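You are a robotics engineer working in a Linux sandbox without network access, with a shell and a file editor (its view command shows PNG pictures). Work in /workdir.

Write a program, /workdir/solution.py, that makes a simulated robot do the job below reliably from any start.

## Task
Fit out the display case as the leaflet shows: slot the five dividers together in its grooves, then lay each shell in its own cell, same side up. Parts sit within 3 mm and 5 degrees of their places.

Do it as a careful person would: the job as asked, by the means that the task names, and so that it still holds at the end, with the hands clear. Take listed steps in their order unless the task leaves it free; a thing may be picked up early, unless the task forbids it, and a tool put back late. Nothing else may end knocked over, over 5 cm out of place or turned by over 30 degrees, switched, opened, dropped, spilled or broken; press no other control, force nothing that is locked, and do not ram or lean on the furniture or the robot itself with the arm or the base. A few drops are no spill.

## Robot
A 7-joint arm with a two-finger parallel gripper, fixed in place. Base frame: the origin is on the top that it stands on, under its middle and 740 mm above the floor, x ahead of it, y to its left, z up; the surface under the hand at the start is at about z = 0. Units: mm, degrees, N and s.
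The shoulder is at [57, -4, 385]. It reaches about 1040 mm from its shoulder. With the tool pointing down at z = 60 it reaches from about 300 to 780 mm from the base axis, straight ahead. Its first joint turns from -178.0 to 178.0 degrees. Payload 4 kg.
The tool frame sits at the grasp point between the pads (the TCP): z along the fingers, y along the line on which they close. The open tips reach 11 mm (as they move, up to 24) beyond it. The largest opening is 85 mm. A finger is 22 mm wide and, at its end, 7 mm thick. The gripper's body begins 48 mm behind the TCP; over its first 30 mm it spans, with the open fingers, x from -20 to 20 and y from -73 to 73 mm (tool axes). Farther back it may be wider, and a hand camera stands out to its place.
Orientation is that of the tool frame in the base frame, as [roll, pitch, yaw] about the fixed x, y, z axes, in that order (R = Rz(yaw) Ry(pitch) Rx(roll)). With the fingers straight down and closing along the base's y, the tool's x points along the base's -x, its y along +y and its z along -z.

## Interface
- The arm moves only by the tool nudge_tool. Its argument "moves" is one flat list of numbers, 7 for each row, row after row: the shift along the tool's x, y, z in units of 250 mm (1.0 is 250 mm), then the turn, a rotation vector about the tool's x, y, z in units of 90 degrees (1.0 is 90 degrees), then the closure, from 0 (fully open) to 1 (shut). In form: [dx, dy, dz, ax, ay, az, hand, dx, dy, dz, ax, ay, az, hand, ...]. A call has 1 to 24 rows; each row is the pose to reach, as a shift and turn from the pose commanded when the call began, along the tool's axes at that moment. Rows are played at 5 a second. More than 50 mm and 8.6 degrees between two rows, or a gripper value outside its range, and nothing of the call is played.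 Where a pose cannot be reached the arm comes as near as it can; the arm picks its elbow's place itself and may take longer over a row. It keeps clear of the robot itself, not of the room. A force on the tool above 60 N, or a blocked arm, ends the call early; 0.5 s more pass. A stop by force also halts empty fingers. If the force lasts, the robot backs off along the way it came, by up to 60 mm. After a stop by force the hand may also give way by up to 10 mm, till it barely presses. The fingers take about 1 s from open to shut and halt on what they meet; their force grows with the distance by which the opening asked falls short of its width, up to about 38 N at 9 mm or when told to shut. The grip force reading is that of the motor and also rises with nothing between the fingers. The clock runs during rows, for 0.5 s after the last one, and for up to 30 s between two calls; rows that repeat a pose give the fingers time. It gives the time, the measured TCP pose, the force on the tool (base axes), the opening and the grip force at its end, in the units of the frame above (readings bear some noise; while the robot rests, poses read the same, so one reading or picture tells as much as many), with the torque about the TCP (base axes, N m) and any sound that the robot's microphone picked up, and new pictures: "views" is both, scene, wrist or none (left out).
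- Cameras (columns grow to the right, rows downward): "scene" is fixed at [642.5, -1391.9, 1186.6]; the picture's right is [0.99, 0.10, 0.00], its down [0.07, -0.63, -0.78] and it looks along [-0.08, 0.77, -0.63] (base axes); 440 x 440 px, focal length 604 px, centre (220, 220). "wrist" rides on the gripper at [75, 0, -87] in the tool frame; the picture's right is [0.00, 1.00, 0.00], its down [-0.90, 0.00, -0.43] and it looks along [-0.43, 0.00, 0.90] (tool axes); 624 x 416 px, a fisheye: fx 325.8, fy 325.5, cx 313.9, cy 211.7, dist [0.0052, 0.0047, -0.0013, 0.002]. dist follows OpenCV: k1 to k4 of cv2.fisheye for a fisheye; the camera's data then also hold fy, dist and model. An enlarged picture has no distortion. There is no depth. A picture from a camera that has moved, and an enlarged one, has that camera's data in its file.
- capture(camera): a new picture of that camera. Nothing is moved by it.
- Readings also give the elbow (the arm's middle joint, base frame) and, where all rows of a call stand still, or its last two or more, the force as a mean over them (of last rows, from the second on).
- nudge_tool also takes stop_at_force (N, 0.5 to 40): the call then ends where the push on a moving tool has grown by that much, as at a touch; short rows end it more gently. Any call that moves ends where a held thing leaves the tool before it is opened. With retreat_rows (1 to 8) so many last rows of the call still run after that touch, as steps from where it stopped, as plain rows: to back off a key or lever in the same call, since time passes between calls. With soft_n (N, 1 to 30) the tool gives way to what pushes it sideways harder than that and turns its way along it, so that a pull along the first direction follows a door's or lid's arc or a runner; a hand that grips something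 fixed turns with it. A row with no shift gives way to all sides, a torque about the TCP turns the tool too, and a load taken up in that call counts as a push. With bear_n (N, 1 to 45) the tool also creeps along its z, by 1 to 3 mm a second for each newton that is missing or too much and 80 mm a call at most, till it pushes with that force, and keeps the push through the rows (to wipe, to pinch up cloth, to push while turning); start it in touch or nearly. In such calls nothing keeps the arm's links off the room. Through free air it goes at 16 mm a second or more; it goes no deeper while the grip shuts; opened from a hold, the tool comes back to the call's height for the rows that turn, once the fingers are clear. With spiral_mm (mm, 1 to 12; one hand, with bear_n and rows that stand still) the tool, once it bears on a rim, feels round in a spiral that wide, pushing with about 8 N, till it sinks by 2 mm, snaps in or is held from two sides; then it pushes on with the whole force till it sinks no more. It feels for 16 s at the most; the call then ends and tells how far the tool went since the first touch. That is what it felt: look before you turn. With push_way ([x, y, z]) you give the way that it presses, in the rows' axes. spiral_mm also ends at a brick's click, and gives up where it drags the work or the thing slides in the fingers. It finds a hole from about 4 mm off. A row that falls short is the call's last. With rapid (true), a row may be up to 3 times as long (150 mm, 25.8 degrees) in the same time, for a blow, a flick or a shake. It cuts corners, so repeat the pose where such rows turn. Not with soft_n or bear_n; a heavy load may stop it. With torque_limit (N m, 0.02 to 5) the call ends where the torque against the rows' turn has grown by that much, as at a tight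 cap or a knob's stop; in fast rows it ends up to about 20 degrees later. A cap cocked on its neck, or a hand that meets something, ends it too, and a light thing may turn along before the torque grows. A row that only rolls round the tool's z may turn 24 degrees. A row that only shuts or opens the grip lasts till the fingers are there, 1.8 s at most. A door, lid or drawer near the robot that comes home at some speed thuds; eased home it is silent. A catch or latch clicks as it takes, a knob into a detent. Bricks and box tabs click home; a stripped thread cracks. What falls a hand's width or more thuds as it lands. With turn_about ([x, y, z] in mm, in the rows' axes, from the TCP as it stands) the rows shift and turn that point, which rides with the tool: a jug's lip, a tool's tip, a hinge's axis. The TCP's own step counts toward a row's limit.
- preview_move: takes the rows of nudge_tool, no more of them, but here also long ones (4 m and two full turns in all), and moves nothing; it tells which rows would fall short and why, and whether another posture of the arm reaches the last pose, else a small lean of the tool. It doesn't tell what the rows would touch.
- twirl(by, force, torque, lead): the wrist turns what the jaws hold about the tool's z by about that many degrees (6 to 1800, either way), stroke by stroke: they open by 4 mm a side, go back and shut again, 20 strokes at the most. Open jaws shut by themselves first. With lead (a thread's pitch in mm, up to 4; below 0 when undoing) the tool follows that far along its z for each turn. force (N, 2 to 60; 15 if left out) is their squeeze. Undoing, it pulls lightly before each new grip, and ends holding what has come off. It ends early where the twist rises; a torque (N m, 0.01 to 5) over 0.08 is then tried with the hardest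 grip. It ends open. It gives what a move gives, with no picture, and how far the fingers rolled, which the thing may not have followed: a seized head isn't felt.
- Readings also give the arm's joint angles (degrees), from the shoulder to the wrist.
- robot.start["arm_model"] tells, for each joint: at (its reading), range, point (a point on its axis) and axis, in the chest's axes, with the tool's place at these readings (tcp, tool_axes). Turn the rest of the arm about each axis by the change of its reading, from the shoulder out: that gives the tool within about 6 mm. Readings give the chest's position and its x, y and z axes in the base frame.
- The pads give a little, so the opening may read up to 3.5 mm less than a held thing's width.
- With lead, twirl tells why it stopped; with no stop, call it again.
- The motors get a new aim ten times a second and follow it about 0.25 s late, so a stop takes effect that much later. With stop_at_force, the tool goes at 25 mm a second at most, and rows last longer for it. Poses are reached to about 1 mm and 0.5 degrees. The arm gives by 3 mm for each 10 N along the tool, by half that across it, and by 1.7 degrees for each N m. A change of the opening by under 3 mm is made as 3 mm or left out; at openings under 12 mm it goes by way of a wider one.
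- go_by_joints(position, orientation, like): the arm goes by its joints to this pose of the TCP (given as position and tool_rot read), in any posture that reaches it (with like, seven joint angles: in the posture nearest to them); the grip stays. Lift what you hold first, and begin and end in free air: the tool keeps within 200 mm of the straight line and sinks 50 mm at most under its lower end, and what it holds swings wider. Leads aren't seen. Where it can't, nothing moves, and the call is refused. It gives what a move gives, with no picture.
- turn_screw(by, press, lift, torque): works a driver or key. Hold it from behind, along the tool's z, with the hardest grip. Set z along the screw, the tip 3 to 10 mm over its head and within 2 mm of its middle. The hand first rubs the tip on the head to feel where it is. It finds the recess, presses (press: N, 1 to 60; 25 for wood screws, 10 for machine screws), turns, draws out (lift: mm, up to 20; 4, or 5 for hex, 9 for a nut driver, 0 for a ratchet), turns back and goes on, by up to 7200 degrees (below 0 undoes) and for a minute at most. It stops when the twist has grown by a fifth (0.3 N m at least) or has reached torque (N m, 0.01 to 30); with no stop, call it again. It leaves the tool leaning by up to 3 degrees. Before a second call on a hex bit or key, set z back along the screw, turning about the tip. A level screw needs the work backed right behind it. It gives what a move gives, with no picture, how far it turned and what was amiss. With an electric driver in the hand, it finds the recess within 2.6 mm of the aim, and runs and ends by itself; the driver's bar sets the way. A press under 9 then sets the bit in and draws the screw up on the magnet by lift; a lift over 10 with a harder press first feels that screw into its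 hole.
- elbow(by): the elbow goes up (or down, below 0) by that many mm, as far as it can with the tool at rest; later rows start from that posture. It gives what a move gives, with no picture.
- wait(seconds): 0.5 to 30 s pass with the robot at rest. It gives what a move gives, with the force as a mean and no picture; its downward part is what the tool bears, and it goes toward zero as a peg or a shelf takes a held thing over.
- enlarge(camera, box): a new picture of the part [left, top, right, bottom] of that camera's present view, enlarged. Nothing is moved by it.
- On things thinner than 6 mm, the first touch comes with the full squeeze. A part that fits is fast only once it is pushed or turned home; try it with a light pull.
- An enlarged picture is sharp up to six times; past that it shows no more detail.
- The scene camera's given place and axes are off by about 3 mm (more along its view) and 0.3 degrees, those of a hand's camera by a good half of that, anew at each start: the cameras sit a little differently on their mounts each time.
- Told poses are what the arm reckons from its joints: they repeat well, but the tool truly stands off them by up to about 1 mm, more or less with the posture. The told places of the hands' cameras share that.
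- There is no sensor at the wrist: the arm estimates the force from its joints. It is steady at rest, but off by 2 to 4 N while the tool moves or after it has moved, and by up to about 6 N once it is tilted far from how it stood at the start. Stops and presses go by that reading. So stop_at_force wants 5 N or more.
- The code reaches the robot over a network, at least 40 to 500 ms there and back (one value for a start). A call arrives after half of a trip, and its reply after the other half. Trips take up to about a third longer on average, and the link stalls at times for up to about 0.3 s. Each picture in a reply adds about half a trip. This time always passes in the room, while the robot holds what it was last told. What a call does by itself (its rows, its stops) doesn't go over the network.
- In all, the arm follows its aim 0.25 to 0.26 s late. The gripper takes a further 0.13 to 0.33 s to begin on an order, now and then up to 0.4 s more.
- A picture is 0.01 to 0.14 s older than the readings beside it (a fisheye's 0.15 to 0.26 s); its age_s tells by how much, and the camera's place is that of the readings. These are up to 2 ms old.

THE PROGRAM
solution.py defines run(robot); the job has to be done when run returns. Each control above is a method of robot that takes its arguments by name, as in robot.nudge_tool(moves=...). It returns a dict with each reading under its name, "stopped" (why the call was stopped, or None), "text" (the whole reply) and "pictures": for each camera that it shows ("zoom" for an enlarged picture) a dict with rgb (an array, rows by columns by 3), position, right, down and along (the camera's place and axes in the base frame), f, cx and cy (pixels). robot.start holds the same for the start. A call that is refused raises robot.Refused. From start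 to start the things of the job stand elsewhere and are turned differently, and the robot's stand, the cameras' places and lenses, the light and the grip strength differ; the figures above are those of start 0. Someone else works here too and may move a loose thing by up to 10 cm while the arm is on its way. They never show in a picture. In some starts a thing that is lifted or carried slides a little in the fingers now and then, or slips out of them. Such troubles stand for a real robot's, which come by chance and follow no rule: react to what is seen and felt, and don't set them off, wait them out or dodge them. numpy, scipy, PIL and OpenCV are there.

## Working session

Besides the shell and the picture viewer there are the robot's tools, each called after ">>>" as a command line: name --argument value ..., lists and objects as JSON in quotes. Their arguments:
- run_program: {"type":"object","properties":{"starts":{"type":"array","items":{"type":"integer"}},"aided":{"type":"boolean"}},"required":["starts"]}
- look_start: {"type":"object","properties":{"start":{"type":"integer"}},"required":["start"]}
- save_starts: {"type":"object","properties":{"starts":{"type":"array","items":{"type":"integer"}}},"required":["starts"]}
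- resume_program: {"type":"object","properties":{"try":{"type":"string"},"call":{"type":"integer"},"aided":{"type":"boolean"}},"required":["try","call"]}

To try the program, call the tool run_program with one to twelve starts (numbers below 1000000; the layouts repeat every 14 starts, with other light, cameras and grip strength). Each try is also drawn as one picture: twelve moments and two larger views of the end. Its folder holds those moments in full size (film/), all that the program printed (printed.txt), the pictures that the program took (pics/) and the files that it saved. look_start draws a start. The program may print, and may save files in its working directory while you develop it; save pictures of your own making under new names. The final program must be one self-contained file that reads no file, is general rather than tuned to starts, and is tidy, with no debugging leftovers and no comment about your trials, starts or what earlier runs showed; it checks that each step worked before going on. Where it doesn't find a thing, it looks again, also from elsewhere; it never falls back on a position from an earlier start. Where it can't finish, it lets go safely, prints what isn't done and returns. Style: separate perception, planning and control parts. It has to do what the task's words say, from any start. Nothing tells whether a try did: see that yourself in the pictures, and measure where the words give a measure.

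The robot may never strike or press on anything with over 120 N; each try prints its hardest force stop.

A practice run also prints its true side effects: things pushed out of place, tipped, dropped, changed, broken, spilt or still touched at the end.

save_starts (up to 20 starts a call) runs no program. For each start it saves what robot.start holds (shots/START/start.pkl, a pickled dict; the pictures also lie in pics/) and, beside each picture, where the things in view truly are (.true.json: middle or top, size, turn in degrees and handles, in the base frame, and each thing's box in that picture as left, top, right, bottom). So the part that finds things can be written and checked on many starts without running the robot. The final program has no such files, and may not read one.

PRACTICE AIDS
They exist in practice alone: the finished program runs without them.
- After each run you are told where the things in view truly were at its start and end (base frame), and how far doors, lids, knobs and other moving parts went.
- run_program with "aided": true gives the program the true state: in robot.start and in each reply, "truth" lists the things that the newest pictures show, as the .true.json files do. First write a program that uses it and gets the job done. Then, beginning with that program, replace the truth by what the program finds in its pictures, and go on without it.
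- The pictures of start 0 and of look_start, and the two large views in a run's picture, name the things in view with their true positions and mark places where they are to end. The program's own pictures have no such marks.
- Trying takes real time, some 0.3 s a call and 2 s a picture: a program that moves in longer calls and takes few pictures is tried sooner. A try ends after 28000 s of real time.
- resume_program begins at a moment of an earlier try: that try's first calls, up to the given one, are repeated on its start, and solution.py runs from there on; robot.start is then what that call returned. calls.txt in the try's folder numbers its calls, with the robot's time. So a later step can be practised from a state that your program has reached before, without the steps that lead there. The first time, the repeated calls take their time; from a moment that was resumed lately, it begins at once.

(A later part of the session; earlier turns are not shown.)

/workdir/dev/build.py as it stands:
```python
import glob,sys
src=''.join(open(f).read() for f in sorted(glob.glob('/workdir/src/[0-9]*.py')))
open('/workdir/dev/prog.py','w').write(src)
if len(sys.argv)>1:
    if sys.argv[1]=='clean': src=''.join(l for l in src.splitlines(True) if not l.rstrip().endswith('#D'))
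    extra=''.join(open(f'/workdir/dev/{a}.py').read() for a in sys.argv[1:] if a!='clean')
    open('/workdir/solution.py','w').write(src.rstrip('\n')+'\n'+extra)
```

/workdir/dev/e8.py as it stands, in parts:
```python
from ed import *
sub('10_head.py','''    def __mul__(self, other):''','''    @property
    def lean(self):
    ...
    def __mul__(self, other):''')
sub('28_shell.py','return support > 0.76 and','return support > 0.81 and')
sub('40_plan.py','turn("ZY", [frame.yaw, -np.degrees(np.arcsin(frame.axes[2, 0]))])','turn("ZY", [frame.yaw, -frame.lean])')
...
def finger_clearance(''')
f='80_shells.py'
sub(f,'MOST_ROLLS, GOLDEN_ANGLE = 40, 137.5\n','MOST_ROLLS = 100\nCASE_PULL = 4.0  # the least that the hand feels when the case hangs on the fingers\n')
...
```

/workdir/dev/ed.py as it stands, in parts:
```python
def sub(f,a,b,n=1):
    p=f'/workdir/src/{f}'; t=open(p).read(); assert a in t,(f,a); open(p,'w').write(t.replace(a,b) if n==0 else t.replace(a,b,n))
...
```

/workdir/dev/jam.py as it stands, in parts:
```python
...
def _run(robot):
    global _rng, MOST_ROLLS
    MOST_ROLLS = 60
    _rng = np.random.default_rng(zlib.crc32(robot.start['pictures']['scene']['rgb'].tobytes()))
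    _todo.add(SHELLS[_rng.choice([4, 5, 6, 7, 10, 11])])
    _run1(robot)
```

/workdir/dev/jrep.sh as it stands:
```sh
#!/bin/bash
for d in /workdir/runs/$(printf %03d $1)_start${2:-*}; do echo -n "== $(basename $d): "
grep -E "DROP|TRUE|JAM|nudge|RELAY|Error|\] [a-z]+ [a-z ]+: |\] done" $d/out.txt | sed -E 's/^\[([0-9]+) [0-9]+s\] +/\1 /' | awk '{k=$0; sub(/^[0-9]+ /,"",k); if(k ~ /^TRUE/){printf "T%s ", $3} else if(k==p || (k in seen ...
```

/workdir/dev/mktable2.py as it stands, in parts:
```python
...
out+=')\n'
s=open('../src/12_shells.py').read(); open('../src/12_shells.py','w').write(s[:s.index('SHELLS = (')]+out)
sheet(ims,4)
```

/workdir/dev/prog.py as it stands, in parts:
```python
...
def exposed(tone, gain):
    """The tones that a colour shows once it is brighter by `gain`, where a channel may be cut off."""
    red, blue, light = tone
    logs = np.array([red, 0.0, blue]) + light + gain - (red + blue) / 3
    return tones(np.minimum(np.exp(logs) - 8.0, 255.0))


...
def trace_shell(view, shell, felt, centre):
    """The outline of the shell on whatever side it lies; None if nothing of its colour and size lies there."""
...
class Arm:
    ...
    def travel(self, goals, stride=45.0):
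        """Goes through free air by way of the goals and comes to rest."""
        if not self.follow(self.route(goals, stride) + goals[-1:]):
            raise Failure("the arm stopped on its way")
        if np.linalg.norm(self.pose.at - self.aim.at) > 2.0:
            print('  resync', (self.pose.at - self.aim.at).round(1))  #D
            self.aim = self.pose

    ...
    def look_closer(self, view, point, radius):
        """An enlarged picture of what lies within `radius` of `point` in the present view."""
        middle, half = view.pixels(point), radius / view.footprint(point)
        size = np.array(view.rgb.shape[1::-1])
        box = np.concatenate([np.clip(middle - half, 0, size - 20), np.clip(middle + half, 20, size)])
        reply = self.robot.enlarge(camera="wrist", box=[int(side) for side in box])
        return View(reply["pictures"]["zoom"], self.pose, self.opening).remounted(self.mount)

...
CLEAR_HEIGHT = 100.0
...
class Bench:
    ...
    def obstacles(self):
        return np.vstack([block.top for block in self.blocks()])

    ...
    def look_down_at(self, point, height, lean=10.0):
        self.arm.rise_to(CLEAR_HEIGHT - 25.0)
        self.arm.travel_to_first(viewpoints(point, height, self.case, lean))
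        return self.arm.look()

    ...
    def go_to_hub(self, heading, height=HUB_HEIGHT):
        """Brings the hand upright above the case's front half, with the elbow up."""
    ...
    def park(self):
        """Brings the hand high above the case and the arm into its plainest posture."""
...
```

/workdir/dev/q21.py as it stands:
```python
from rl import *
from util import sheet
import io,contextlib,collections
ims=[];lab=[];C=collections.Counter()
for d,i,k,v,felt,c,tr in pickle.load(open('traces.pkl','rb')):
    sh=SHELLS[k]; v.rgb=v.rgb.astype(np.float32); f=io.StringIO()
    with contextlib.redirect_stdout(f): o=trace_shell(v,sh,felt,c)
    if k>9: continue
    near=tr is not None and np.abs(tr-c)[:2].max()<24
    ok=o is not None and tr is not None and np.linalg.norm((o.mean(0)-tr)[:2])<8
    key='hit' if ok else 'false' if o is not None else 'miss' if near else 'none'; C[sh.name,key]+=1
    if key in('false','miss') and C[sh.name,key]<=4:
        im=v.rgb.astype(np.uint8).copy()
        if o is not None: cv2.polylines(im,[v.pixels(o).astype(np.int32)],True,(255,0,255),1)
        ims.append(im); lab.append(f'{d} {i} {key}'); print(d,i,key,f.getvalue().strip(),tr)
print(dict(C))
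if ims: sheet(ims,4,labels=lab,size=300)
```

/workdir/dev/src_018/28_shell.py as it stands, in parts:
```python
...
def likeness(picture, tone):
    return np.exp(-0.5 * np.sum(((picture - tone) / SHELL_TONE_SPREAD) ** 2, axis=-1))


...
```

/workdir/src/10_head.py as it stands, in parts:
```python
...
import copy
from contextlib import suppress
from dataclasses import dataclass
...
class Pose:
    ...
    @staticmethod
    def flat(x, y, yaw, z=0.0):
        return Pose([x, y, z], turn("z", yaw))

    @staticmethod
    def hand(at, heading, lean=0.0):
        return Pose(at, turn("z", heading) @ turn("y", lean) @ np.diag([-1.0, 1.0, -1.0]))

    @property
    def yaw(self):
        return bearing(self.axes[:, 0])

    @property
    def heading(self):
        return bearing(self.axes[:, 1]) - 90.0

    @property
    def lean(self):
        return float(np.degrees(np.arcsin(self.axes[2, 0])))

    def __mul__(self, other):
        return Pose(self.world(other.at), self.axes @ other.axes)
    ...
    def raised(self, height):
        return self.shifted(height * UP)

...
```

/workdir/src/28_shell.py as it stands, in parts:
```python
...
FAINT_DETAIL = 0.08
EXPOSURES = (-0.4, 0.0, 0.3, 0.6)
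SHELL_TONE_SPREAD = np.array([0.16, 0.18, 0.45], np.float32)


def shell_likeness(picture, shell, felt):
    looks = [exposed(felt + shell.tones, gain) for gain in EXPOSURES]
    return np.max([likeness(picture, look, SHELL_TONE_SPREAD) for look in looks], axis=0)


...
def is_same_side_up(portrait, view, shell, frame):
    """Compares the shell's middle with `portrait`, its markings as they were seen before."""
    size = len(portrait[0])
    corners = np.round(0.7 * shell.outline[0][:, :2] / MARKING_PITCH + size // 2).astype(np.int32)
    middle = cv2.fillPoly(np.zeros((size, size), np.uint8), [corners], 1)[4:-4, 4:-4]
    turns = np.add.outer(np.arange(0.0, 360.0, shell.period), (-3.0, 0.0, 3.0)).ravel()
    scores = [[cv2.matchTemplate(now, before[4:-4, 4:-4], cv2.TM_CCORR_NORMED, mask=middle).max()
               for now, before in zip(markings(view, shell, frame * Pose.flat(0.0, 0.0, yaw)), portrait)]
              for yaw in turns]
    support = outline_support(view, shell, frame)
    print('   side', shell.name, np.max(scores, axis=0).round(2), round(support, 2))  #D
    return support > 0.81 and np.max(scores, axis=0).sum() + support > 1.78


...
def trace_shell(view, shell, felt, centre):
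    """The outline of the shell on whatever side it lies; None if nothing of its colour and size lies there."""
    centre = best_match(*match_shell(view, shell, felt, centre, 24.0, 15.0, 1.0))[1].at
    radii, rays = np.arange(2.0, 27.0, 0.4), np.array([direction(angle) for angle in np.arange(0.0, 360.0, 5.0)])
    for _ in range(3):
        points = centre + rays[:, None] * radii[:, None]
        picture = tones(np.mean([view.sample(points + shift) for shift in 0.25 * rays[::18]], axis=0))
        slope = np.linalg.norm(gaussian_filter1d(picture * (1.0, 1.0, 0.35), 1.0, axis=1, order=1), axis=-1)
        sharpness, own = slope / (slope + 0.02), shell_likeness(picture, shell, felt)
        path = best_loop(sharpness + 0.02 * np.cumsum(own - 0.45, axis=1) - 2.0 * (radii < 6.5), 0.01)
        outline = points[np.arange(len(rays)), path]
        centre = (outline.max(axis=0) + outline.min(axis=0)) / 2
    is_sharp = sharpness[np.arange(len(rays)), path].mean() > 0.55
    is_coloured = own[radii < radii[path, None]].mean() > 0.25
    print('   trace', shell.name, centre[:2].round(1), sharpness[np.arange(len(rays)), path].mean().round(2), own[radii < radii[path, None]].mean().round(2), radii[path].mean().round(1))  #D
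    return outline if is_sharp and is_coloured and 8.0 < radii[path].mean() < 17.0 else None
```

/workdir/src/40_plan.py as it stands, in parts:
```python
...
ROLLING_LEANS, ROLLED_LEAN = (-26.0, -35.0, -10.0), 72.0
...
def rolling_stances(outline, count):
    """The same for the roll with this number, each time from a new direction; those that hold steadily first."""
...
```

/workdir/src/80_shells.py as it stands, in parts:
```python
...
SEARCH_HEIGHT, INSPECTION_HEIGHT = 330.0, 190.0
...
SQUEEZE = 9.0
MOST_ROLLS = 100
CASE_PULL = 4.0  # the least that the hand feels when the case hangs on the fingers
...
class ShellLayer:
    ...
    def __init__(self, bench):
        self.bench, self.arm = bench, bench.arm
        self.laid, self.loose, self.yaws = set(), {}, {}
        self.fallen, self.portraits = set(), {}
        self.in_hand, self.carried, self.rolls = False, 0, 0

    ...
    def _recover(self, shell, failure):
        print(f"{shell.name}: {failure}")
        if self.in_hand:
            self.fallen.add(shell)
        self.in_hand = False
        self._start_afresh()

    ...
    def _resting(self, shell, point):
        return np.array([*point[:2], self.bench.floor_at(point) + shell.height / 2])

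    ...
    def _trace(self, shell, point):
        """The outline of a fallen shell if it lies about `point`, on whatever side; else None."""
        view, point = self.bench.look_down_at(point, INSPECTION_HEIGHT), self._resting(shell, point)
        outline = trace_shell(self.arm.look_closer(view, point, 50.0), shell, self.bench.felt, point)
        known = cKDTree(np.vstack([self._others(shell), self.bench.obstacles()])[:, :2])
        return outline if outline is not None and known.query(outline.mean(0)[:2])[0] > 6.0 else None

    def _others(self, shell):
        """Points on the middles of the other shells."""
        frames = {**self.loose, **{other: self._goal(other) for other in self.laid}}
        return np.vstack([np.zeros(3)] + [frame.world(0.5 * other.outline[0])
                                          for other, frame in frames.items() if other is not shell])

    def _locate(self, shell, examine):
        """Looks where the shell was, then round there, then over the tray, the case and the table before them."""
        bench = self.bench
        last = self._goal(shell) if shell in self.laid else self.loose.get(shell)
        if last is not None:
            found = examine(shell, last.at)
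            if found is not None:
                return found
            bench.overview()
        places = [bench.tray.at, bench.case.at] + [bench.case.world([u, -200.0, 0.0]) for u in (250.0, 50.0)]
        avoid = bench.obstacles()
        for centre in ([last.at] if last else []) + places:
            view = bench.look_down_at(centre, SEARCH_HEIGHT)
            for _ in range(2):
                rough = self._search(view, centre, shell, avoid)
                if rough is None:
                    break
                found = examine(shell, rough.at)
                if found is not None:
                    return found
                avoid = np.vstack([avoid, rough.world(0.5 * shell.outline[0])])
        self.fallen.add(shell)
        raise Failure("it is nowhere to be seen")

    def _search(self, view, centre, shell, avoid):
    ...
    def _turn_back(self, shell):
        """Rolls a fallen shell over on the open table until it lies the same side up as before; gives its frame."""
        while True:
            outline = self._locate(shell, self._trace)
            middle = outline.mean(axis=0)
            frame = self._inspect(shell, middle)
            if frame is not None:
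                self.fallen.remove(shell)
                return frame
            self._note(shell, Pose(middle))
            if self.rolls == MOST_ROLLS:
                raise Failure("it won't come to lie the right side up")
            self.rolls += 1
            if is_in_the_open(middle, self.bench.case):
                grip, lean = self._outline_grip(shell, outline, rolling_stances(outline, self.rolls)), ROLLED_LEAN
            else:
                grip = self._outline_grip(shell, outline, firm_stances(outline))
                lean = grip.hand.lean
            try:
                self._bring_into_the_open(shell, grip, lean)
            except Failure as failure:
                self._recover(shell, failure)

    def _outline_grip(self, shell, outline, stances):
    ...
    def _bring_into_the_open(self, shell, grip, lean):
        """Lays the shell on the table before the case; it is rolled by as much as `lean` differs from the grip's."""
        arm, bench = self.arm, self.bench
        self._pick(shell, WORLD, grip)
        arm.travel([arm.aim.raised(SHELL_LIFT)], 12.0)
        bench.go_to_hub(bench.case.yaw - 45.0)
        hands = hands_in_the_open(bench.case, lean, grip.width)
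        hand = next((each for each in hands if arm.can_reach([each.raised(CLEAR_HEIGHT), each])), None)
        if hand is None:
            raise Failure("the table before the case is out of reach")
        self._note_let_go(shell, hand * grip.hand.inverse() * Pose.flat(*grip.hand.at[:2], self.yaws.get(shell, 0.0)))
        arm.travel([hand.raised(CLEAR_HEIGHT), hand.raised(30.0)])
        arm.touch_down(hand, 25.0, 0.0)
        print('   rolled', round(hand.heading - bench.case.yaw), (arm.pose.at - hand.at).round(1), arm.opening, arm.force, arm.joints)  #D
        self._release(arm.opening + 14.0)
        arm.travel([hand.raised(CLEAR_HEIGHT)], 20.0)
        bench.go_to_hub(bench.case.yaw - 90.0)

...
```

```bash
cd /workdir/dev; cp -r ../src src_047; cat > e9.py <<'EOF'
from ed import *
sub('12_shells.py','''    @property
    def level(self):''','''    @property
    def is_coiled(self):
        return self.name.split()[-1] in ("whelk", "snail", "turret", "periwinkle", "conch", "turban")

    @property
    def level(self):''')
sub('28_shell.py','''    """Compares the shell's middle with `portrait`, its markings as they were seen before."""''','''    """Compares the shell's middle with `portrait`, its markings as they were seen before.

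    They matter less for a coiled shell, whose outline differs from side to side.
    """''')
sub('28_shell.py','.sum() + support > 1.78','.sum() + support > (1.5 if shell.is_coiled else 1.78)')
sub('80_shells.py','''        arm.travel([hand.raised(CLEAR_HEIGHT)], 20.0)
        bench.go_to_hub(bench.case.yaw - 90.0)''','''        arm.travel([hand.raised(CLEAR_HEIGHT)], 20.0)
        bench.park()''')
sub('80_shells.py','self.in_hand, self.carried, self.rolls = False, 0, 0','self.in_hand, self.carried, self.rolls = False, 0, Counter()')
sub('80_shells.py','''        if self.in_hand:
            self.fallen.add(shell)''','''        if self.in_hand or self.rolls[shell]:
            self.fallen.add(shell)''')
sub('80_shells.py','''            if self.rolls == MOST_ROLLS:''','''            if self.rolls[shell] == MOST_ROLLS:''')
sub('80_shells.py','''            self.rolls += 1''','''            self.rolls[shell] += 1''')
sub('80_shells.py','''                grip, lean = self._outline_grip(shell, outline, rolling_stances(outline, self.rolls)), ROLLED_LEAN''','''                grip = self._outline_grip(shell, outline, rolling_stances(outline, self.rolls[shell]))
                lean = ROLLED_LEAN''')
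sub('80_shells.py','MOST_ROLLS = 100','MOST_ROLLS = 60')
sub('10_head.py','from contextlib import suppress','from collections import Counter\nfrom contextlib import suppress')
EOF
python3 e9.py; python3 build.py; time python3 q21.py | tail -1; grep -n "TRAY_BASE" ../src/*.py; cat ../src/40_plan.py | sed -n 150,320p
```

```text
{('orange whelk', 'none'): 1, ('orange whelk', 'hit'): 1, ('violet snail', 'none'): 6, ('violet snail', 'hit'): 73, ('black periwinkle', 'none'): 31, ('black periwinkle', 'miss'): 10, ('black periwinkle', 'false'): 15, ('cream turret', 'none'): 2, ('cream turret', 'hit'): 28, ('cream turret', 'false'): 1}
../src/22_coarse.py:8:LINING, RACK_BASE, TRAY_BASE = (0.20, 0.03, 0.65), (0.35, -0.05, -0.40), (0.17, 0.13, 0.22)
../src/22_coarse.py:42:    (0, 0, TRAY_SIZE[0] - 10, TRAY_SIZE[1] - 10, TRAY_BASE)))
../src/28_shell.py:29:    tray = likeness(picture, felt + TRAY_BASE, SHELL_TONE_SPREAD)
                if opening and opening >= width + 2 * least_gap:
                    yield hand, opening


def free_side(frame, length, obstacles):
    """The level direction, square to a divider, that leads away from the things that stand close beside it."""
    line, _, height = centre_line(frame)
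    x, y, z = line.local(obstacles).T
    close = y[(np.abs(x) < length / 2) & (np.abs(y) < DRAG) & (z > -height / 2)]
    return line.axes[:, 1] * (-1.0 if close.sum() > 0.0 else 1.0)


def pressing_hands(frame, length, shift, leaflet, obstacles):
    """Hands with their shut fingertips on a divider and with room to move by `shift`, nearest its middle first."""
    line, width, height = centre_line(frame)
    for place, heading in product(sorted(np.linspace(-0.4, 0.4, 17) * length, key=abs), (90.0, -90.0, 0.0, 180.0)):
        hand = fingertips_at(line.world([place, 0.0, height / 2]) + shift * width / (4 * DRAG), line.yaw + heading, 0, 0)
        if all(is_comfortable(each) and clear_of_leaflet(each, leaflet) and finger_clearance(each, 0.0, obstacles) > 2.0
               for each in (hand, hand.shifted(shift / 2), hand.shifted(shift))):
            yield hand


def on_panel(case, length, end):
    """A flat divider's frame on the front panel, with its top to the front and x toward the jutting `end` (1 or -1)."""
    half, face, top = FRONT_PANEL
    middle = [end * (half + OVERHANG - length / 2), (face - CASE_OUTSIDE[1]) / 2, top + DIVIDER_THICKNESS / 2]
    return case * Pose(middle, turn("x", 90.0) @ turn("z", 90.0 - 90.0 * end)) * MIDDLE.inverse()


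def side_grip(frame, length, heading):
    """The hand that comes from the front, slanting, to take the jutting end of a divider on the panel.

    Also gives the divider's frame once the jaws have rolled it to that slant.
    """
    slanted = rolled(frame, -SIDE_GRIP_ELEVATION * np.sign(frame.axes[2, 1])).raised(4.0)
    return slanted * fingertips_at(np.array([length / 2 - 16.0, 0.0, -19.0]), heading, 0.0, DIVIDER_THICKNESS), slanted


def level_hands(place, hold):
    """Hand poses that point down and put a held divider at `place`, one way round or the other."""
    hands = [side * hold.inverse() for side in (place, place * END_FOR_END)]
    return [hand for hand in hands if hand.axes[2, 2] < -0.65]


def stirring(hand, depth):
    """Poses that sink by `depth` in widening circles, so that an end caught on a wall passes over its groove."""
    return [hand.shifted((0.8 + 1.4 * t) * direction(1260.0 * t) - t * depth * UP)
            for t in np.linspace(0.0, 1.0, 22)] + [hand.raised(-depth)]


def misalignment(frame, seat, length):
    """A divider's error along its seat, across it, and by its turn at the ends."""
    error = seat.inverse() * frame
    return np.abs([error.at[0], error.at[1], np.radians(wrap(error.yaw, 180.0)) * length / 2])


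def is_in_grooves(frame, seat, length, proud):
    """True if both ends of the divider are in the grooves or clips of `seat`, and no more than `proud` above it."""
    along, across, ends = misalignment(frame, seat, length)
    highest = seat.local(frame.world([[-length / 2, 0.0, 0.0], [length / 2, 0.0, 0.0]]))[:, 2].max()
    return is_upright(frame) and along < 8.0 and across + ends < 3.0 and highest < proud


# ---------------------------------------------------------------------------------------------
# Planning: shells
# ---------------------------------------------------------------------------------------------

FINGERTIP_GAP = 2.5
SHELL_LEANS = (0.0, 10.0, 14.0, 18.0, 26.0, 34.0)

# On the open table before the case a shell is taken anew, or rolled over if it has tumbled onto another side.
OPEN_PLACE, OPEN_RADIUS = np.array([40.0, -220.0, 1.5]), 70.0
ROLLING_LEANS, ROLLED_LEAN = (-26.0, -35.0, -10.0), 72.0
GOLDEN_ANGLE = 137.5


@dataclass(frozen=True)
class ShellGrip:
    """The hand's pose in the shell's frame, and the shell's width between the jaws."""
    hand: Pose
    width: float


def grip_across(outline, floor, angle, heading, lean):
    """A grip that closes along `angle`, in the outline's frame; `heading` is square to that."""
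    closing, along = direction(angle), direction(angle + 90.0)
    extent = outline @ closing
    middle = closing * (extent.max() + extent.min()) / 2 + along * np.mean(outline @ along)
    width = np.ptp(extent)
    return ShellGrip(fingertips_at(middle + (floor + FINGERTIP_GAP) * UP, heading, lean, width), width)


def has_room(hand, width, leaflet, obstacles):
    return is_comfortable(hand) and clear_of_leaflet(hand, leaflet) and room_to_open(hand, width, obstacles)


def shell_grips(shell, frame, goal, leaflet, obstacles):
    """Grips whose fingers fit both where the shell lies and where it is to go, the steadiest first."""
    for twist, lean in product(sorted(np.arange(-84.0, 91.0, 6.0), key=abs), SHELL_LEANS):
        angle = shell.grip + twist
        grips = [grip_across(shell.outline[0], -shell.height / 2, angle, angle + side, signed)
                 for side in (-90.0, 90.0) for signed in {lean, -lean}]
        for grip in sorted(grips, key=lambda g: max(abs(last_joint(end * g.hand)) for end in (frame, goal))):
            if all(has_room(end * grip.hand, grip.width, leaflet, obstacles) for end in (frame, goal)):
                yield grip


def is_wedged(hand, width, obstacles):
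    """True if the fingers, once opened from this width, would bear on opposite walls of a cell."""
    shifts = product(np.linspace(-2.0, 2.0, 9), repeat=2)
    return all(finger_clearance(hand.shifted([*shift, 0.0]), width + 2.0, obstacles) < 0.3 for shift in shifts)


def plan_nudge(frame, goal, let_go, obstacles):
    """The grip and the new frame for a shell that lies a little off its goal.

    It is taken as it was let go, so that it doesn't turn in the jaws, as far as the fingers have room to turn.
    """
    hand = let_go.hand

    def free_turn(angle):
        steps = np.linspace(angle, 0.0, 12, endpoint=False)
        return next((step for step in steps if not is_wedged(hand.swung(step, hand.at), let_go.width, obstacles)), 0.0)

    error = wrap(goal.yaw - frame.yaw)
    end = free_turn(error)
    start = free_turn(end - error)
    grip = ShellGrip(frame.inverse() * hand.swung(start, hand.at), let_go.width)
    return grip, Pose(goal.at, turn("z", frame.yaw + end - start))


def firm_stances(outline):
    """Pairs of closing angle and lean: upright ones across a narrow side of the outline first."""
    stances = product(np.arange(0.0, 360.0, 10.0), (*SHELL_LEANS, -14.0, -26.0))
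    return sorted(stances, key=lambda each: np.ptp(outline @ direction(each[0])) + 0.2 * abs(each[1]))


def rolling_stances(outline, count):
    """The same for the roll with this number, each time from a new direction; those that hold steadily first."""
    def is_unsteady(angle):
        widths = [np.ptp(outline @ direction(angle + aside)) for aside in (-10.0, 10.0)]
        return np.ptp(widths) > 0.08 * np.mean(widths)

    angles = GOLDEN_ANGLE * count + np.array(sorted(np.arange(-180.0, 180.0, 10.0), key=abs))
    leans = ROLLING_LEANS[count % len(ROLLING_LEANS)], 0.0
    return [(angle, lean) for lean in leans for angle in sorted(angles, key=is_unsteady)]


def outline_grips(outline, floor, stances, leaflet, obstacles):
    """Grips in the room on a shell with this outline. Later ones keep higher, then aside, to clear a rim or a wall.

    They are shifted so that the pads' lowest corners come near the shell's middle.
    """
    for (rise, aside), (angle, lean) in product(((-1.0, 0.0), (2.5, 0.0), (2.5, 6.0), (2.5, -6.0)), stances):
        shift = (aside - 12.0 * np.sin(np.radians(lean))) * direction(angle + 90.0)
        grip = grip_across(outline + shift, floor + rise, angle, angle + 90.0, lean)
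        if has_room(grip.hand, grip.width, leaflet, obstacles) and clear_of_points(grip.hand, obstacles):
            yield grip


def is_in_the_open(point, case):
    return np.linalg.norm((case.local(point) - OPEN_PLACE)[:2]) < OPEN_RADIUS


def hands_in_the_open(case, lean, width):
    """Hand poses with the fingertips just above the table before the case."""
    hands = [fingertips_at(case.world(OPEN_PLACE), case.yaw + heading, lean, width)
             for heading in (0.0, -30.0, -60.0, -90.0, -120.0, -150.0, 180.0)]
    return [hand for hand in hands if is_comfortable(hand)]
real	0m10.507s
user	0m10.251s
sys	0m0.460s
```

```bash
cd /workdir/dev; cat > e9.py <<'EOF'
from ed import *
sub('28_shell.py','''        sharpness, own = slope / (slope + 0.02), shell_likeness(picture, shell, felt)
''','''        ground = likeness(picture, np.median(picture[:, -10:], axis=(0, 1)), GROUND_TONE_SPREAD)
        sharpness, own = slope / (slope + 0.02), shell_likeness(picture, shell, felt) * (1.0 - ground)
''')
sub('28_shell.py','''SHELL_TONE_SPREAD = np.array([0.16, 0.18, 0.45], np.float32)
''','''SHELL_TONE_SPREAD = np.array([0.16, 0.18, 0.45], np.float32)
GROUND_TONE_SPREAD = np.array([0.08, 0.08, 0.15], np.float32)
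''')
EOF
python3 e9.py; python3 build.py; time python3 q21.py | cut -c1-400
```

```text
594 573 false trace black periwinkle [627.1 340.2] 0.57 0.87 12.8 [638. 343.  18.]
594 577 false trace black periwinkle [624.3 340.3] 0.57 0.88 12.4 [638. 343.  18.]
594 595 false trace black periwinkle [339.1 340.6] 0.8 0.49 14.1 [638. 343.  18.]
594 599 false trace black periwinkle [339.  340.4] 0.81 0.54 14.1 [638. 343.  18.]
594 648 miss trace black periwinkle [625.5 340.1] 0.55 0.88 12.8 [638. 343.  18.]
594 715 miss trace black periwinkle [624. 340.] 0.53 0.86 12.4 [638. 343.  18.]
594 857 miss trace black periwinkle [623.8 340.2] 0.54 0.86 12.5 [638. 343.  18.]
595 1327 false trace cream turret [439.8  69.2] 0.55 0.44 8.4 [451.  70.   8.]
{('orange whelk', 'none'): 1, ('orange whelk', 'hit'): 1, ('violet snail', 'none'): 6, ('violet snail', 'hit'): 73, ('black periwinkle', 'none'): 28, ('black periwinkle', 'false'): 25, ('black periwinkle', 'miss'): 3, ('cream turret', 'none'): 2, ('cream turret', 'hit'): 28, ('cream turret', 'false'): 1}
real	0m10.326s
user	0m10.030s
sys	0m0.496s
```

View /workdir/pics/m.png

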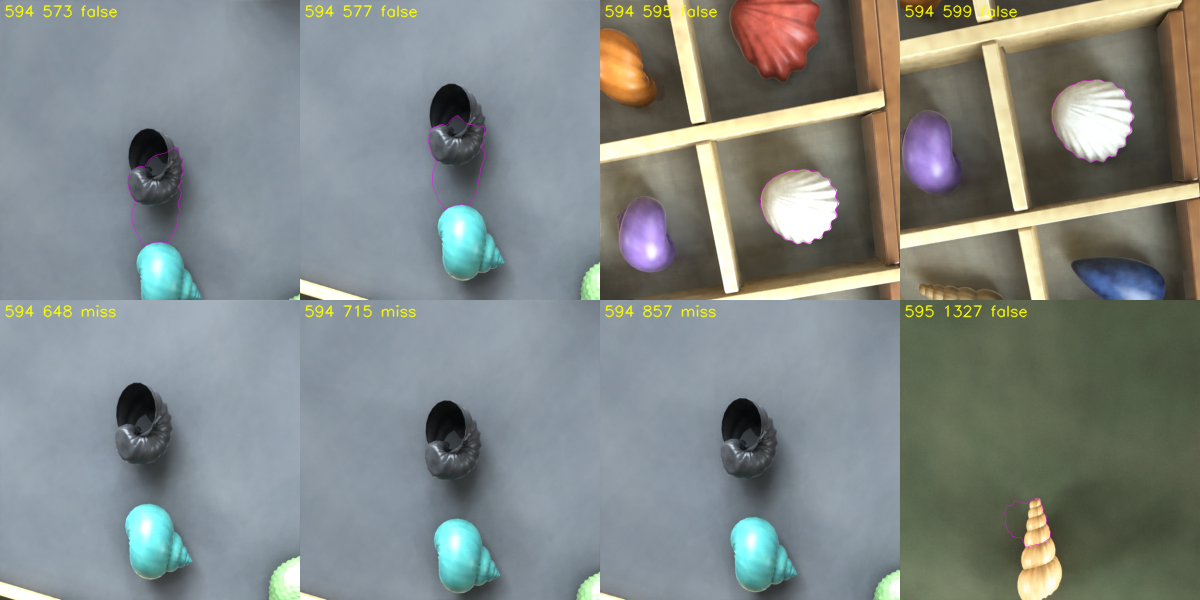

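```bash
cd /workdir/dev; cat > e9.py <<'EOF'
from ed import *
sub('28_shell.py','''def shell_likeness(picture, shell, felt):
    looks = [exposed(felt + shell.tones, gain) for gain in EXPOSURES]''','''def shell_likeness(picture, shell, felt, exposures=EXPOSURES):
    looks = [exposed(felt + shell.tones, gain) for gain in exposures]''')
sub('28_shell.py','''        sharpness, own = slope / (slope + 0.02), shell_likeness(picture, shell, felt) * (1.0 - ground)
''','''        own = shell_likeness(picture, shell, felt, EXPOSURES + MOUTH_EXPOSURES) * (1.0 - ground)
        sharpness = slope / (slope + 0.02)
''')
sub('28_shell.py','''EXPOSURES = (-0.4, 0.0, 0.3, 0.6)
''','''EXPOSURES, MOUTH_EXPOSURES = (-0.4, 0.0, 0.3, 0.6), (-1.0, -1.6)
''')
EOF
python3 e9.py; python3 build.py; time python3 q21.py | cut -c1-400
```

```text
594 595 false trace black periwinkle [339.1 340.6] 0.8 0.49 14.1 [638. 343.  18.]
594 599 false trace black periwinkle [339.  340.4] 0.81 0.54 14.1 [638. 343.  18.]
594 610 false trace black periwinkle [660.6 198.4] 0.7 0.3 13.9 [638. 343.  18.]
594 666 false trace black periwinkle [339.  340.4] 0.81 0.57 14.1 [638. 343.  18.]
595 1327 false trace cream turret [439.8  69.2] 0.55 0.44 8.4 [451.  70.   8.]
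{('orange whelk', 'none'): 1, ('orange whelk', 'hit'): 1, ('violet snail', 'none'): 6, ('violet snail', 'hit'): 73, ('black periwinkle', 'none'): 28, ('black periwinkle', 'hit'): 10, ('black periwinkle', 'false'): 18, ('cream turret', 'none'): 2, ('cream turret', 'hit'): 28, ('cream turret', 'false'): 1}
real	0m10.616s
user	0m10.296s
sys	0m0.523s
```

View /workdir/pics/m.png

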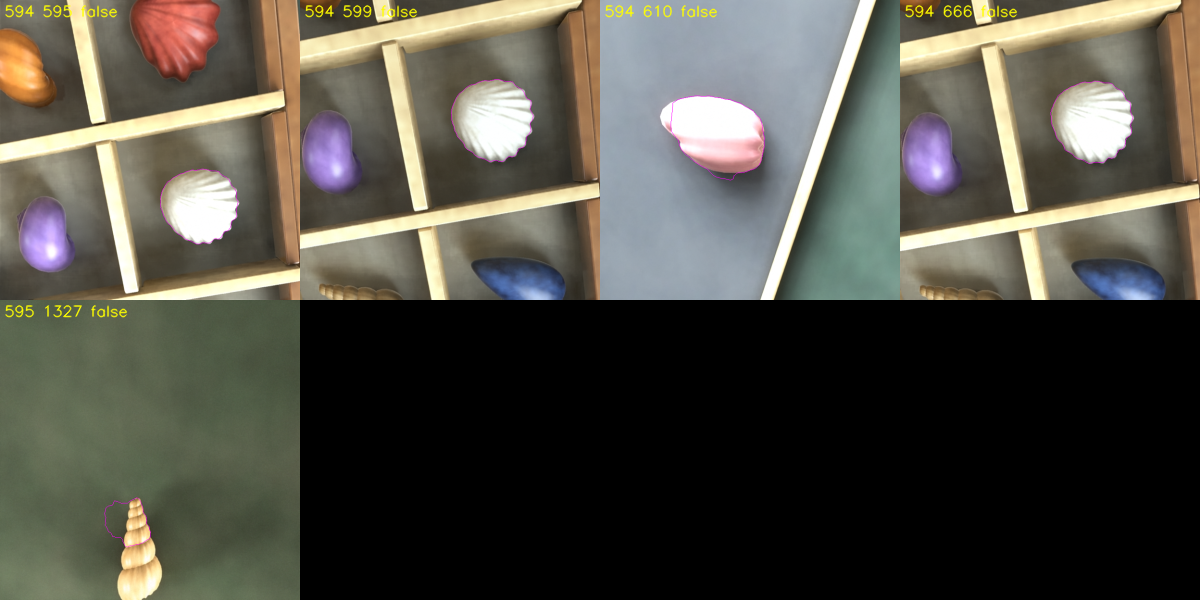

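```bash
cd /workdir/dev; cat > e9.py <<'EOF'
from ed import *
sub('80_shells.py','''        view, point = self.bench.look_down_at(point, INSPECTION_HEIGHT), self._resting(shell, point)
        outline = trace_shell(self.arm.look_closer(view, point, 50.0), shell, self.bench.felt, point)
        known = cKDTree(np.vstack([self._others(shell), self.bench.obstacles()])[:, :2])
        return outline if outline is not None and known.query(outline.mean(0)[:2])[0] > 6.0 else None
''','''        for _ in range(2):
            view, centre = self.bench.look_down_at(point, INSPECTION_HEIGHT), self._resting(shell, point)
            outline = trace_shell(self.arm.look_closer(view, centre, 50.0), shell, self.bench.felt, centre)
            if outline is None:
                return None
            point = outline.mean(axis=0)
            if np.linalg.norm(point - centre) < 12.0:
                break
        known = cKDTree(np.vstack([self._others(shell), self.bench.obstacles()])[:, :2])
        return outline if known.query(point[:2])[0] > 6.0 else None
''')
EOF
python3 e9.py; cat jam.py; python3 build.py harness sdrop jam
```

```text
_twist = {SHELLS[0]: 9.0, SHELLS[1]: 12.0}; _jam = [False]; _jams = {SHELLS[8]}
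_pick2 = ShellLayer._pick
def _pick3(self, shell, frame, grip):
    _jam[0] = shell in _jams; _jams.discard(shell)
    _pick2(self, shell, frame * Pose.flat(0, 0, _twist.pop(shell, 0.0)), grip)
    if _armed[0] is not None: _armed[0][1] *= 0.3
ShellLayer._pick = _pick3
_rel0 = ShellLayer._release
def _rel1(self, opening):
    _rel0(self, opening + 6.0 * _jam[0])
    if _jam[0]: print('JAM', opening + 6, self.arm.opening)
    _jam[0] = False
ShellLayer._release = _rel1
def _run(robot):
    global _rng, MOST_ROLLS
    MOST_ROLLS = 60
    _rng = np.random.default_rng(zlib.crc32(robot.start['pictures']['scene']['rgb'].tobytes()))
    _todo.add(SHELLS[_rng.choice([4, 5, 6, 7, 10, 11])])
    _run1(robot)
```

>>> run_program --starts '[593,594,595,597,598,599]' --aided true

```text
start 593: the program ran to its end; ended at 1310 s after 1007 calls; force stops 0; side effects: none; picture: runs/048_start593/film.png
truly, at the start (base frame, mm): display case middle [455.0, -71.0, 20.0], turned -48.0 degrees; long divider middle [218.0, 140.0, 19.0], turned -48.0 degrees; long divider middle [278.0, 193.0, 19.0], turned -48.0 degrees; short divider middle [189.0, 113.0, 19.0], turned -48.0 degrees; short divider middle [248.0, 166.0, 19.0], turned -48.0 degrees; short divider middle [308.0, 220.0, 19.0], turned -48.0 degrees; scallop shell middle [697.0, -236.0, 16.0], turned 29.0 degrees; cockle shell middle [655.0, -369.0, 19.0], turned 44.0 degrees; mussel shell middle [696.0, -147.0, 16.0], turned 53.0 degrees; clam shell middle [654.0, -280.0, 16.0], turned 68.0 degrees; whelk shell middle [786.0, -238.0, 18.0], turned 27.0 degrees; snail shell middle [564.0, -279.0, 19.0], turned 20.0 degrees; turret shell middle [699.0, -325.0, 16.0], turned 55.0 degrees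; periwinkle shell middle [741.0, -193.0, 18.0], turned 40.0 degrees; urchin shell middle [608.0, -235.0, 18.0], turned 31.0 degrees; tiger cowrie shell middle [743.0, -282.0, 18.0], turned 66.0 degrees
truly, at the end (base frame, mm): display case middle [454.0, -71.0, 20.0], turned -48.0 degrees; long divider middle [444.0, -81.0, 19.0], turned -48.0 degrees; long divider middle [489.0, -41.0, 19.0], turned -48.0 degrees; short divider middle [507.0, -106.0, 19.0], turned 42.0 degrees; short divider middle [466.0, -61.0, 19.0], turned 42.0 degrees; short divider middle [425.0, -16.0, 19.0], turned 42.0 degrees; scallop shell middle [449.0, 48.0, 16.0], turned 11.0 degrees; cockle shell middle [490.0, 3.0, 19.0], turned 12.0 degrees; mussel shell middle [531.0, -43.0, 16.0], turned 13.0 degrees; clam shell middle [573.0, -88.0, 16.0], turned 11.0 degrees; whelk shell middle [405.0, 7.0, 18.0], turned 10.0 degrees; snail shell middle [446.0, -39.0, 19.0], turned 11.0 degrees; turret shell middle [486.0, -84.0, 16.0], turned 12.0 degrees; periwinkle shell middle [527.0, -129.0, 18.0], turned 12.0 degrees; urchin shell middle [360.0, -35.0, 18.0], turned 11.0 degrees; tiger cowrie shell middle [400.0, -80.0, 18.0], turned 11.0 degrees
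[1006 1307s] SHELL teal turban [-0.5 -0.2] -0.1
[1007 1310s] done

start 594: the program ran to its end; ended at 4862 s after 3151 calls; force stops 0; side effects: none; picture: runs/048_start594/film.png
truly, at the start (base frame, mm): display case middle [376.0, 269.0, 20.0], turned 7.0 degrees; long divider middle [30.0, 261.0, 19.0], turned 2.0 degrees; long divider middle [27.0, 341.0, 19.0], turned 2.0 degrees; short divider middle [32.0, 221.0, 19.0], turned 2.0 degrees; short divider middle [28.0, 301.0, 19.0], turned 2.0 degrees; short divider middle [25.0, 381.0, 19.0], turned 2.0 degrees; scallop shell middle [660.0, 325.0, 16.0], turned 74.0 degrees; cockle shell middle [724.0, 202.0, 19.0], turned 89.0 degrees; mussel shell middle [596.0, 388.0, 16.0], turned 98.0 degrees; clam shell middle [660.0, 264.0, 16.0], turned 113.0 degrees; whelk shell middle [724.0, 387.0, 18.0], turned 72.0 degrees; snail shell middle [596.0, 202.0, 19.0], turned 65.0 degrees; turret shell middle [724.0, 264.0, 16.0], turned 100.0 degrees; periwinkle shell middle [660.0, 388.0, 18.0], turned 85.0 degrees; urchin shell middle [596.0, 264.0, 18.0], turned 76.0 degrees; tiger cowrie shell middle [724.0, 326.0, 18.0], turned 111.0 degrees
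truly, at the end (base frame, mm): display case middle [377.0, 268.0, 20.0], turned 8.0 degrees; long divider middle [379.0, 254.0, 19.0], turned 8.0 degrees; long divider middle [371.0, 314.0, 19.0], turned 8.0 degrees; short divider middle [435.0, 292.0, 19.0], turned 97.0 degrees; short divider middle [375.0, 284.0, 19.0], turned 98.0 degrees; short divider middle [314.0, 276.0, 19.0], turned 98.0 degrees; scallop shell middle [275.0, 332.0, 16.0], turned 66.0 degrees; cockle shell middle [336.0, 340.0, 19.0], turned 67.0 degrees; mussel shell middle [397.0, 348.0, 16.0], turned 67.0 degrees; clam shell middle [458.0, 356.0, 16.0], turned 66.0 degrees; whelk shell middle [285.0, 271.0, 18.0], turned 67.0 degrees; snail shell middle [341.0, 284.0, 19.0], turned 90.0 degrees; turret shell middle [362.0, 278.0, 21.0], turned -116.0 degrees; periwinkle shell middle [465.0, 295.0, 18.0], turned 66.0 degrees; urchin shell middle [291.0, 211.0, 18.0], turned 68.0 degrees; tiger cowrie shell middle [353.0, 219.0, 18.0], turned 67.0 degrees
[3150 4857s] SHELL teal turban [ 0.8 -0.4] 0.7
[3151 4862s] not done: violet snail, cream turret

start 595: the program ran to its end; ended at 1525 s after 977 calls; force stops 0; side effects: none; picture: runs/048_start595/film.png
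truly, at the start (base frame, mm): display case middle [386.0, 284.0, 20.0], turned 0.0 degrees; long divider middle [80.0, 263.0, 19.0], turned 3.0 degrees; long divider middle [76.0, 343.0, 19.0], turned 3.0 degrees; short divider middle [81.0, 223.0, 19.0], turned 3.0 degrees; short divider middle [78.0, 303.0, 19.0], turned 3.0 degrees; short divider middle [74.0, 383.0, 19.0], turned 3.0 degrees; scallop shell middle [660.0, 326.0, 16.0], turned 74.0 degrees; cockle shell middle [724.0, 202.0, 19.0], turned 89.0 degrees; mussel shell middle [596.0, 388.0, 16.0], turned 98.0 degrees; clam shell middle [660.0, 264.0, 16.0], turned 113.0 degrees; whelk shell middle [724.0, 388.0, 18.0], turned 72.0 degrees; snail shell middle [596.0, 202.0, 19.0], turned 65.0 degrees; turret shell middle [724.0, 264.0, 16.0], turned 100.0 degrees; periwinkle shell middle [660.0, 388.0, 18.0], turned 85.0 degrees; urchin shell middle [596.0, 264.0, 18.0], turned 76.0 degrees; tiger cowrie shell middle [724.0, 326.0, 18.0], turned 111.0 degrees
truly, at the end (base frame, mm): display case middle [386.0, 283.0, 20.0], turned 0.0 degrees; long divider middle [386.0, 269.0, 19.0], turned 0.0 degrees; long divider middle [386.0, 330.0, 19.0], turned 0.0 degrees; short divider middle [447.0, 299.0, 19.0], turned 90.0 degrees; short divider middle [386.0, 299.0, 19.0], turned 90.0 degrees; short divider middle [325.0, 299.0, 19.0], turned 90.0 degrees; scallop shell middle [295.0, 359.0, 16.0], turned 59.0 degrees; cockle shell middle [355.0, 360.0, 19.0], turned 60.0 degrees; mussel shell middle [416.0, 360.0, 16.0], turned 61.0 degrees; clam shell middle [478.0, 360.0, 16.0], turned 59.0 degrees; whelk shell middle [296.0, 299.0, 18.0], turned 58.0 degrees; snail shell middle [356.0,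 299.0, 19.0], turned 61.0 degrees; turret shell middle [417.0, 299.0, 16.0], turned 59.0 degrees; periwinkle shell middle [477.0, 300.0, 18.0], turned 60.0 degrees; urchin shell middle [295.0, 238.0, 18.0], turned 61.0 degrees; tiger cowrie shell middle [357.0, 238.0, 18.0], turned 60.0 degrees
[976 1520s] SHELL teal turban [0.5 0.6] -0.4
[977 1524s] done

start 597: the program ran to its end; ended at 1081 s after 878 calls; force stops 0; side effects: none; picture: runs/048_start597/film.png
truly, at the start (base frame, mm): display case middle [466.0, -72.0, 20.0], turned -47.0 degrees; long divider middle [199.0, 164.0, 19.0], turned -44.0 degrees; long divider middle [254.0, 222.0, 19.0], turned -44.0 degrees; short divider middle [171.0, 135.0, 19.0], turned -44.0 degrees; short divider middle [226.0, 193.0, 19.0], turned -44.0 degrees; short divider middle [281.0, 251.0, 19.0], turned -44.0 degrees; scallop shell middle [697.0, -236.0, 16.0], turned 29.0 degrees; cockle shell middle [655.0, -369.0, 19.0], turned 44.0 degrees; mussel shell middle [696.0, -147.0, 16.0], turned 53.0 degrees; clam shell middle [654.0, -280.0, 16.0], turned 68.0 degrees; whelk shell middle [786.0, -238.0, 18.0], turned 27.0 degrees; snail shell middle [564.0, -279.0, 19.0], turned 20.0 degrees; turret shell middle [699.0, -325.0, 16.0], turned 55.0 degrees; periwinkle shell middle [741.0, -193.0, 18.0], turned 40.0 degrees; urchin shell middle [608.0, -235.0, 18.0], turned 31.0 degrees; tiger cowrie shell middle [743.0, -282.0, 18.0], turned 66.0 degrees
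truly, at the end (base frame, mm): display case middle [466.0, -71.0, 20.0], turned -47.0 degrees; long divider middle [456.0, -81.0, 19.0], turned -47.0 degrees; long divider middle [500.0, -40.0, 19.0], turned -47.0 degrees; short divider middle [519.0, -106.0, 19.0], turned 42.0 degrees; short divider middle [478.0, -60.0, 19.0], turned 43.0 degrees; short divider middle [437.0, -16.0, 19.0], turned 42.0 degrees; scallop shell middle [461.0, 48.0, 16.0], turned 11.0 degrees; cockle shell middle [502.0, 3.0, 19.0], turned 12.0 degrees; mussel shell middle [543.0, -42.0, 16.0], turned 14.0 degrees; clam shell middle [584.0, -87.0, 16.0], turned 12.0 degrees; whelk shell middle [416.0, 7.0, 18.0], turned 11.0 degrees; snail shell middle [457.0, -39.0, 19.0], turned 13.0 degrees; turret shell middle [498.0, -83.0, 16.0], turned 13.0 degrees; periwinkle shell middle [540.0, -128.0, 18.0], turned 14.0 degrees; urchin shell middle [372.0, -35.0, 18.0], turned 12.0 degrees; tiger cowrie shell middle [413.0, -80.0, 18.0], turned 12.0 degrees
[877 1078s] SHELL teal turban [0.7 0.1] 1.1
[878 1081s] done

start 598: the program ran to its end; ended at 1531 s after 897 calls; force stops 0; side effects: none; picture: runs/048_start598/film.png
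truly, at the start (base frame, mm): display case middle [478.0, -77.0, 20.0], turned -41.0 degrees; long divider middle [217.0, 135.0, 19.0], turned -47.0 degrees; long divider middle [276.0, 190.0, 19.0], turned -47.0 degrees; short divider middle [188.0, 108.0, 19.0], turned -47.0 degrees; short divider middle [246.0, 163.0, 19.0], turned -47.0 degrees; short divider middle [305.0, 217.0, 19.0], turned -47.0 degrees; scallop shell middle [697.0, -236.0, 16.0], turned 29.0 degrees; cockle shell middle [655.0, -369.0, 19.0], turned 44.0 degrees; mussel shell middle [696.0, -147.0, 16.0], turned 53.0 degrees; clam shell middle [654.0, -280.0, 16.0], turned 68.0 degrees; whelk shell middle [786.0, -238.0, 18.0], turned 27.0 degrees; snail shell middle [564.0, -279.0, 19.0], turned 20.0 degrees; turret shell middle [699.0, -325.0, 16.0], turned 55.0 degrees; periwinkle shell middle [741.0, -193.0, 18.0], turned 40.0 degrees; urchin shell middle [608.0, -235.0, 18.0], turned 31.0 degrees; tiger cowrie shell middle [743.0, -282.0, 18.0], turned 66.0 degrees
truly, at the end (base frame, mm): display case middle [478.0, -77.0, 20.0], turned -41.0 degrees; long divider middle [468.0, -89.0, 19.0], turned -41.0 degrees; long divider middle [508.0, -42.0, 19.0], turned -41.0 degrees; short divider middle [534.0, -105.0, 19.0], turned 49.0 degrees; short divider middle [488.0, -65.0, 19.0], turned 49.0 degrees; short divider middle [442.0, -25.0, 19.0], turned 49.0 degrees; scallop shell middle [458.0, 40.0, 16.0], turned 17.0 degrees; cockle shell middle [506.0, 0.0, 19.0], turned 19.0 degrees; mussel shell middle [552.0, -40.0, 16.0], turned 20.0 degrees; clam shell middle [597.0, -80.0, 16.0], turned 18.0 degrees; whelk shell middle [418.0, -6.0, 18.0], turned 18.0 degrees;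 snail shell middle [466.0, -47.0, 19.0], turned 19.0 degrees; turret shell middle [511.0, -86.0, 16.0], turned 19.0 degrees; periwinkle shell middle [558.0, -126.0, 18.0], turned 19.0 degrees; urchin shell middle [379.0, -51.0, 18.0], turned 19.0 degrees; tiger cowrie shell middle [425.0, -92.0, 18.0], turned 19.0 degrees
[896 1526s] SHELL teal turban [0.  1.5] -1.8
[897 1531s] done

start 599: the program ran to its end; ended at 1362 s after 1032 calls; force stops 0; side effects: none; picture: runs/048_start599/film.png
truly, at the start (base frame, mm): display case middle [467.0, -87.0, 20.0], turned -42.0 degrees; long divider middle [213.0, 154.0, 19.0], turned -40.0 degrees; long divider middle [264.0, 215.0, 19.0], turned -40.0 degrees; short divider middle [188.0, 123.0, 19.0], turned -40.0 degrees; short divider middle [239.0, 184.0, 19.0], turned -40.0 degrees; short divider middle [290.0, 246.0, 19.0], turned -40.0 degrees; scallop shell middle [697.0, -236.0, 16.0], turned 29.0 degrees; cockle shell middle [655.0, -369.0, 19.0], turned 44.0 degrees; mussel shell middle [696.0, -147.0, 16.0], turned 53.0 degrees; clam shell middle [654.0, -280.0, 16.0], turned 68.0 degrees; whelk shell middle [786.0, -238.0, 18.0], turned 27.0 degrees; snail shell middle [564.0, -279.0, 19.0], turned 20.0 degrees; turret shell middle [699.0, -325.0, 16.0], turned 55.0 degrees; periwinkle shell middle [741.0, -193.0, 18.0], turned 40.0 degrees; urchin shell middle [608.0, -235.0, 18.0], turned 31.0 degrees; tiger cowrie shell middle [743.0, -282.0, 18.0], turned 66.0 degrees
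truly, at the end (base frame, mm): display case middle [466.0, -87.0, 20.0], turned -42.0 degrees; long divider middle [457.0, -98.0, 19.0], turned -42.0 degrees; long divider middle [497.0, -53.0, 19.0], turned -42.0 degrees; short divider middle [522.0, -116.0, 19.0], turned 48.0 degrees; short divider middle [477.0, -75.0, 19.0], turned 48.0 degrees; short divider middle [432.0, -34.0, 19.0], turned 48.0 degrees; scallop shell middle [449.0, 32.0, 16.0], turned 17.0 degrees; cockle shell middle [495.0, -10.0, 19.0], turned 18.0 degrees; mussel shell middle [541.0, -51.0, 16.0], turned 18.0 degrees; clam shell middle [586.0, -92.0, 16.0], turned 17.0 degrees; whelk shell middle [410.0, -15.0, 18.0], turned 17.0 degrees; snail shell middle [455.0, -56.0, 19.0], turned 17.0 degrees; turret shell middle [500.0, -96.0, 16.0], turned 18.0 degrees; periwinkle shell middle [545.0, -137.0, 18.0], turned 18.0 degrees; urchin shell middle [369.0, -60.0, 18.0], turned 18.0 degrees; tiger cowrie shell middle [414.0, -101.0, 18.0], turned 17.0 degrees
[1031 1358s] SHELL teal turban [ 1.  -0.4] 1.0
[1032 1362s] done
```

```bash
cd /workdir/dev; W=1500 ./jrep.sh 48
```

```text
== 048_start593: | 297 nudge -6.6 8.8 | | 332 nudge -8.2 12.3 | | 420 DROP violet snail row 0 of 7 [ 505.  -159.    80.5] | | 420 violet snail: the arm stopped on its way | T108 T108 T108 T96 T108 T67 T108 T96 T32 T145 T0 | 855 JAM 38.88470604216518 38.4 | | 881 nudge 0.0 3.8 | | 946 nudge 0.0 -0.3 | | 1007 done | 
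== 048_start594: | 209 right short divider: the arm can't get down to it | | 336 nudge -6.4 8.6 | | 371 nudge -8.2 12.2 | | 446 nudge 0.0 2.5 | | 491 cream turret: the arm stopped on its way | T122 | 541 cream turret: no grip is in reach | T122 T128 T84 | 635 cream turret: the fingers missed it | T99 it T117 T117 T145 it T128 way T117 T99 it T84 it T128 it T99 way T99 T128 it T84 T117 way T117 T128 T99 T99 it T128 T145 T145 it | 1389 cream turret: no place to look from is in reach | | 1568 cream turret: it is nowhere to be seen | T114 rea see | 1857 DROP black periwinkle row 0 of 6 [540.3 329.7  81.8] | | 1857 black periwinkle: the arm stopped on its way | T84 T97 T110 T84 T0 T110 T84 T84 T97 T0 T84 T84 T75 T131 T110 T29 T0 T110 T84 T97 T122 T113 T0 T75 T0 | 2706 JAM 38.88470604216518 38.4 | | 2711 nudge 0.0 -2.7 | | 2744 nudge 0.0 6.0 | | 2823 violet snail: the fingers met something on their way down | dow T64 rea T64 rea T64 rea T64 rea T64 rea T64 rea T64 rea T64 rea T64 rea T64 rea T64 rea T64 rea | 3151 not done: violet snail, cream turret | 
== 048_start595: | 138 front long divider: it didn't go into its grooves | | 383 nudge -6.7 8.9 | | 418 nudge -8.3 12.5 | | 514 nudge 0.0 0.6 | | 538 cream turret: the arm stopped on its way | | 540 DROP cream turret row 0 of 1 [720.4 260.9 100.2] | T117 T117 T117 | 625 cream turret: the fingers missed it | T88 T99 T117 T161 it T145 T0 | 860 JAM 38.88470604216518 38.3 | | 977 done | 
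== 048_start597: | 291 nudge -5.5 8.2 | | 326 nudge -8.8 13.1 | | 422 nudge 0.0 0.2 | | 493 JAM 38.88470604216518 38.4 | | 532 DROP pink conch row 0 of 7 [ 530.2 -226.    80.6] | | 532 pink conch: the arm stopped on its way | T-1 T-1 T-1 T-1 T-1 T-1 | 755 RELAY | | 817 nudge 0.0 0.6 | | 878 done | 
== 048_start598: | 335 nudge -6.3 8.4 | | 370 nudge -8.3 12.4 | | 445 nudge 0.0 2.6 | | 499 nudge 0.0 0.7 | | 548 JAM 38.88470604216518 38.5 | | 553 nudge 0.0 -2.3 | | 586 nudge 0.0 2.4 | | 632 DROP teal turban row 0 of 4 [ 519.6 -170.2   79.5] | | 632 teal turban: the arm stopped on its way | T-1 T-1 T-1 T-1 T-1 | 800 nudge 0.0 -1.1 | | 817 nudge 0.0 1.4 | | 830 nudge 0.0 -1.8 | | 897 done | 
== 048_start599: | 308 nudge -5.5 8.2 | | 343 nudge -8.5 12.8 | | 497 JAM 38.88470604216518 38.4 | | 557 DROP teal turban row 0 of 5 [ 541.7 -182.3   80.5] | | 557 teal turban: the arm stopped on its way | T-1 T-1 T-1 T-1 T-1 T-1 T-1 T-1 T-1 T-1 T-1 | 970 nudge 0.0 -2.3 | | 1032 done | 
```

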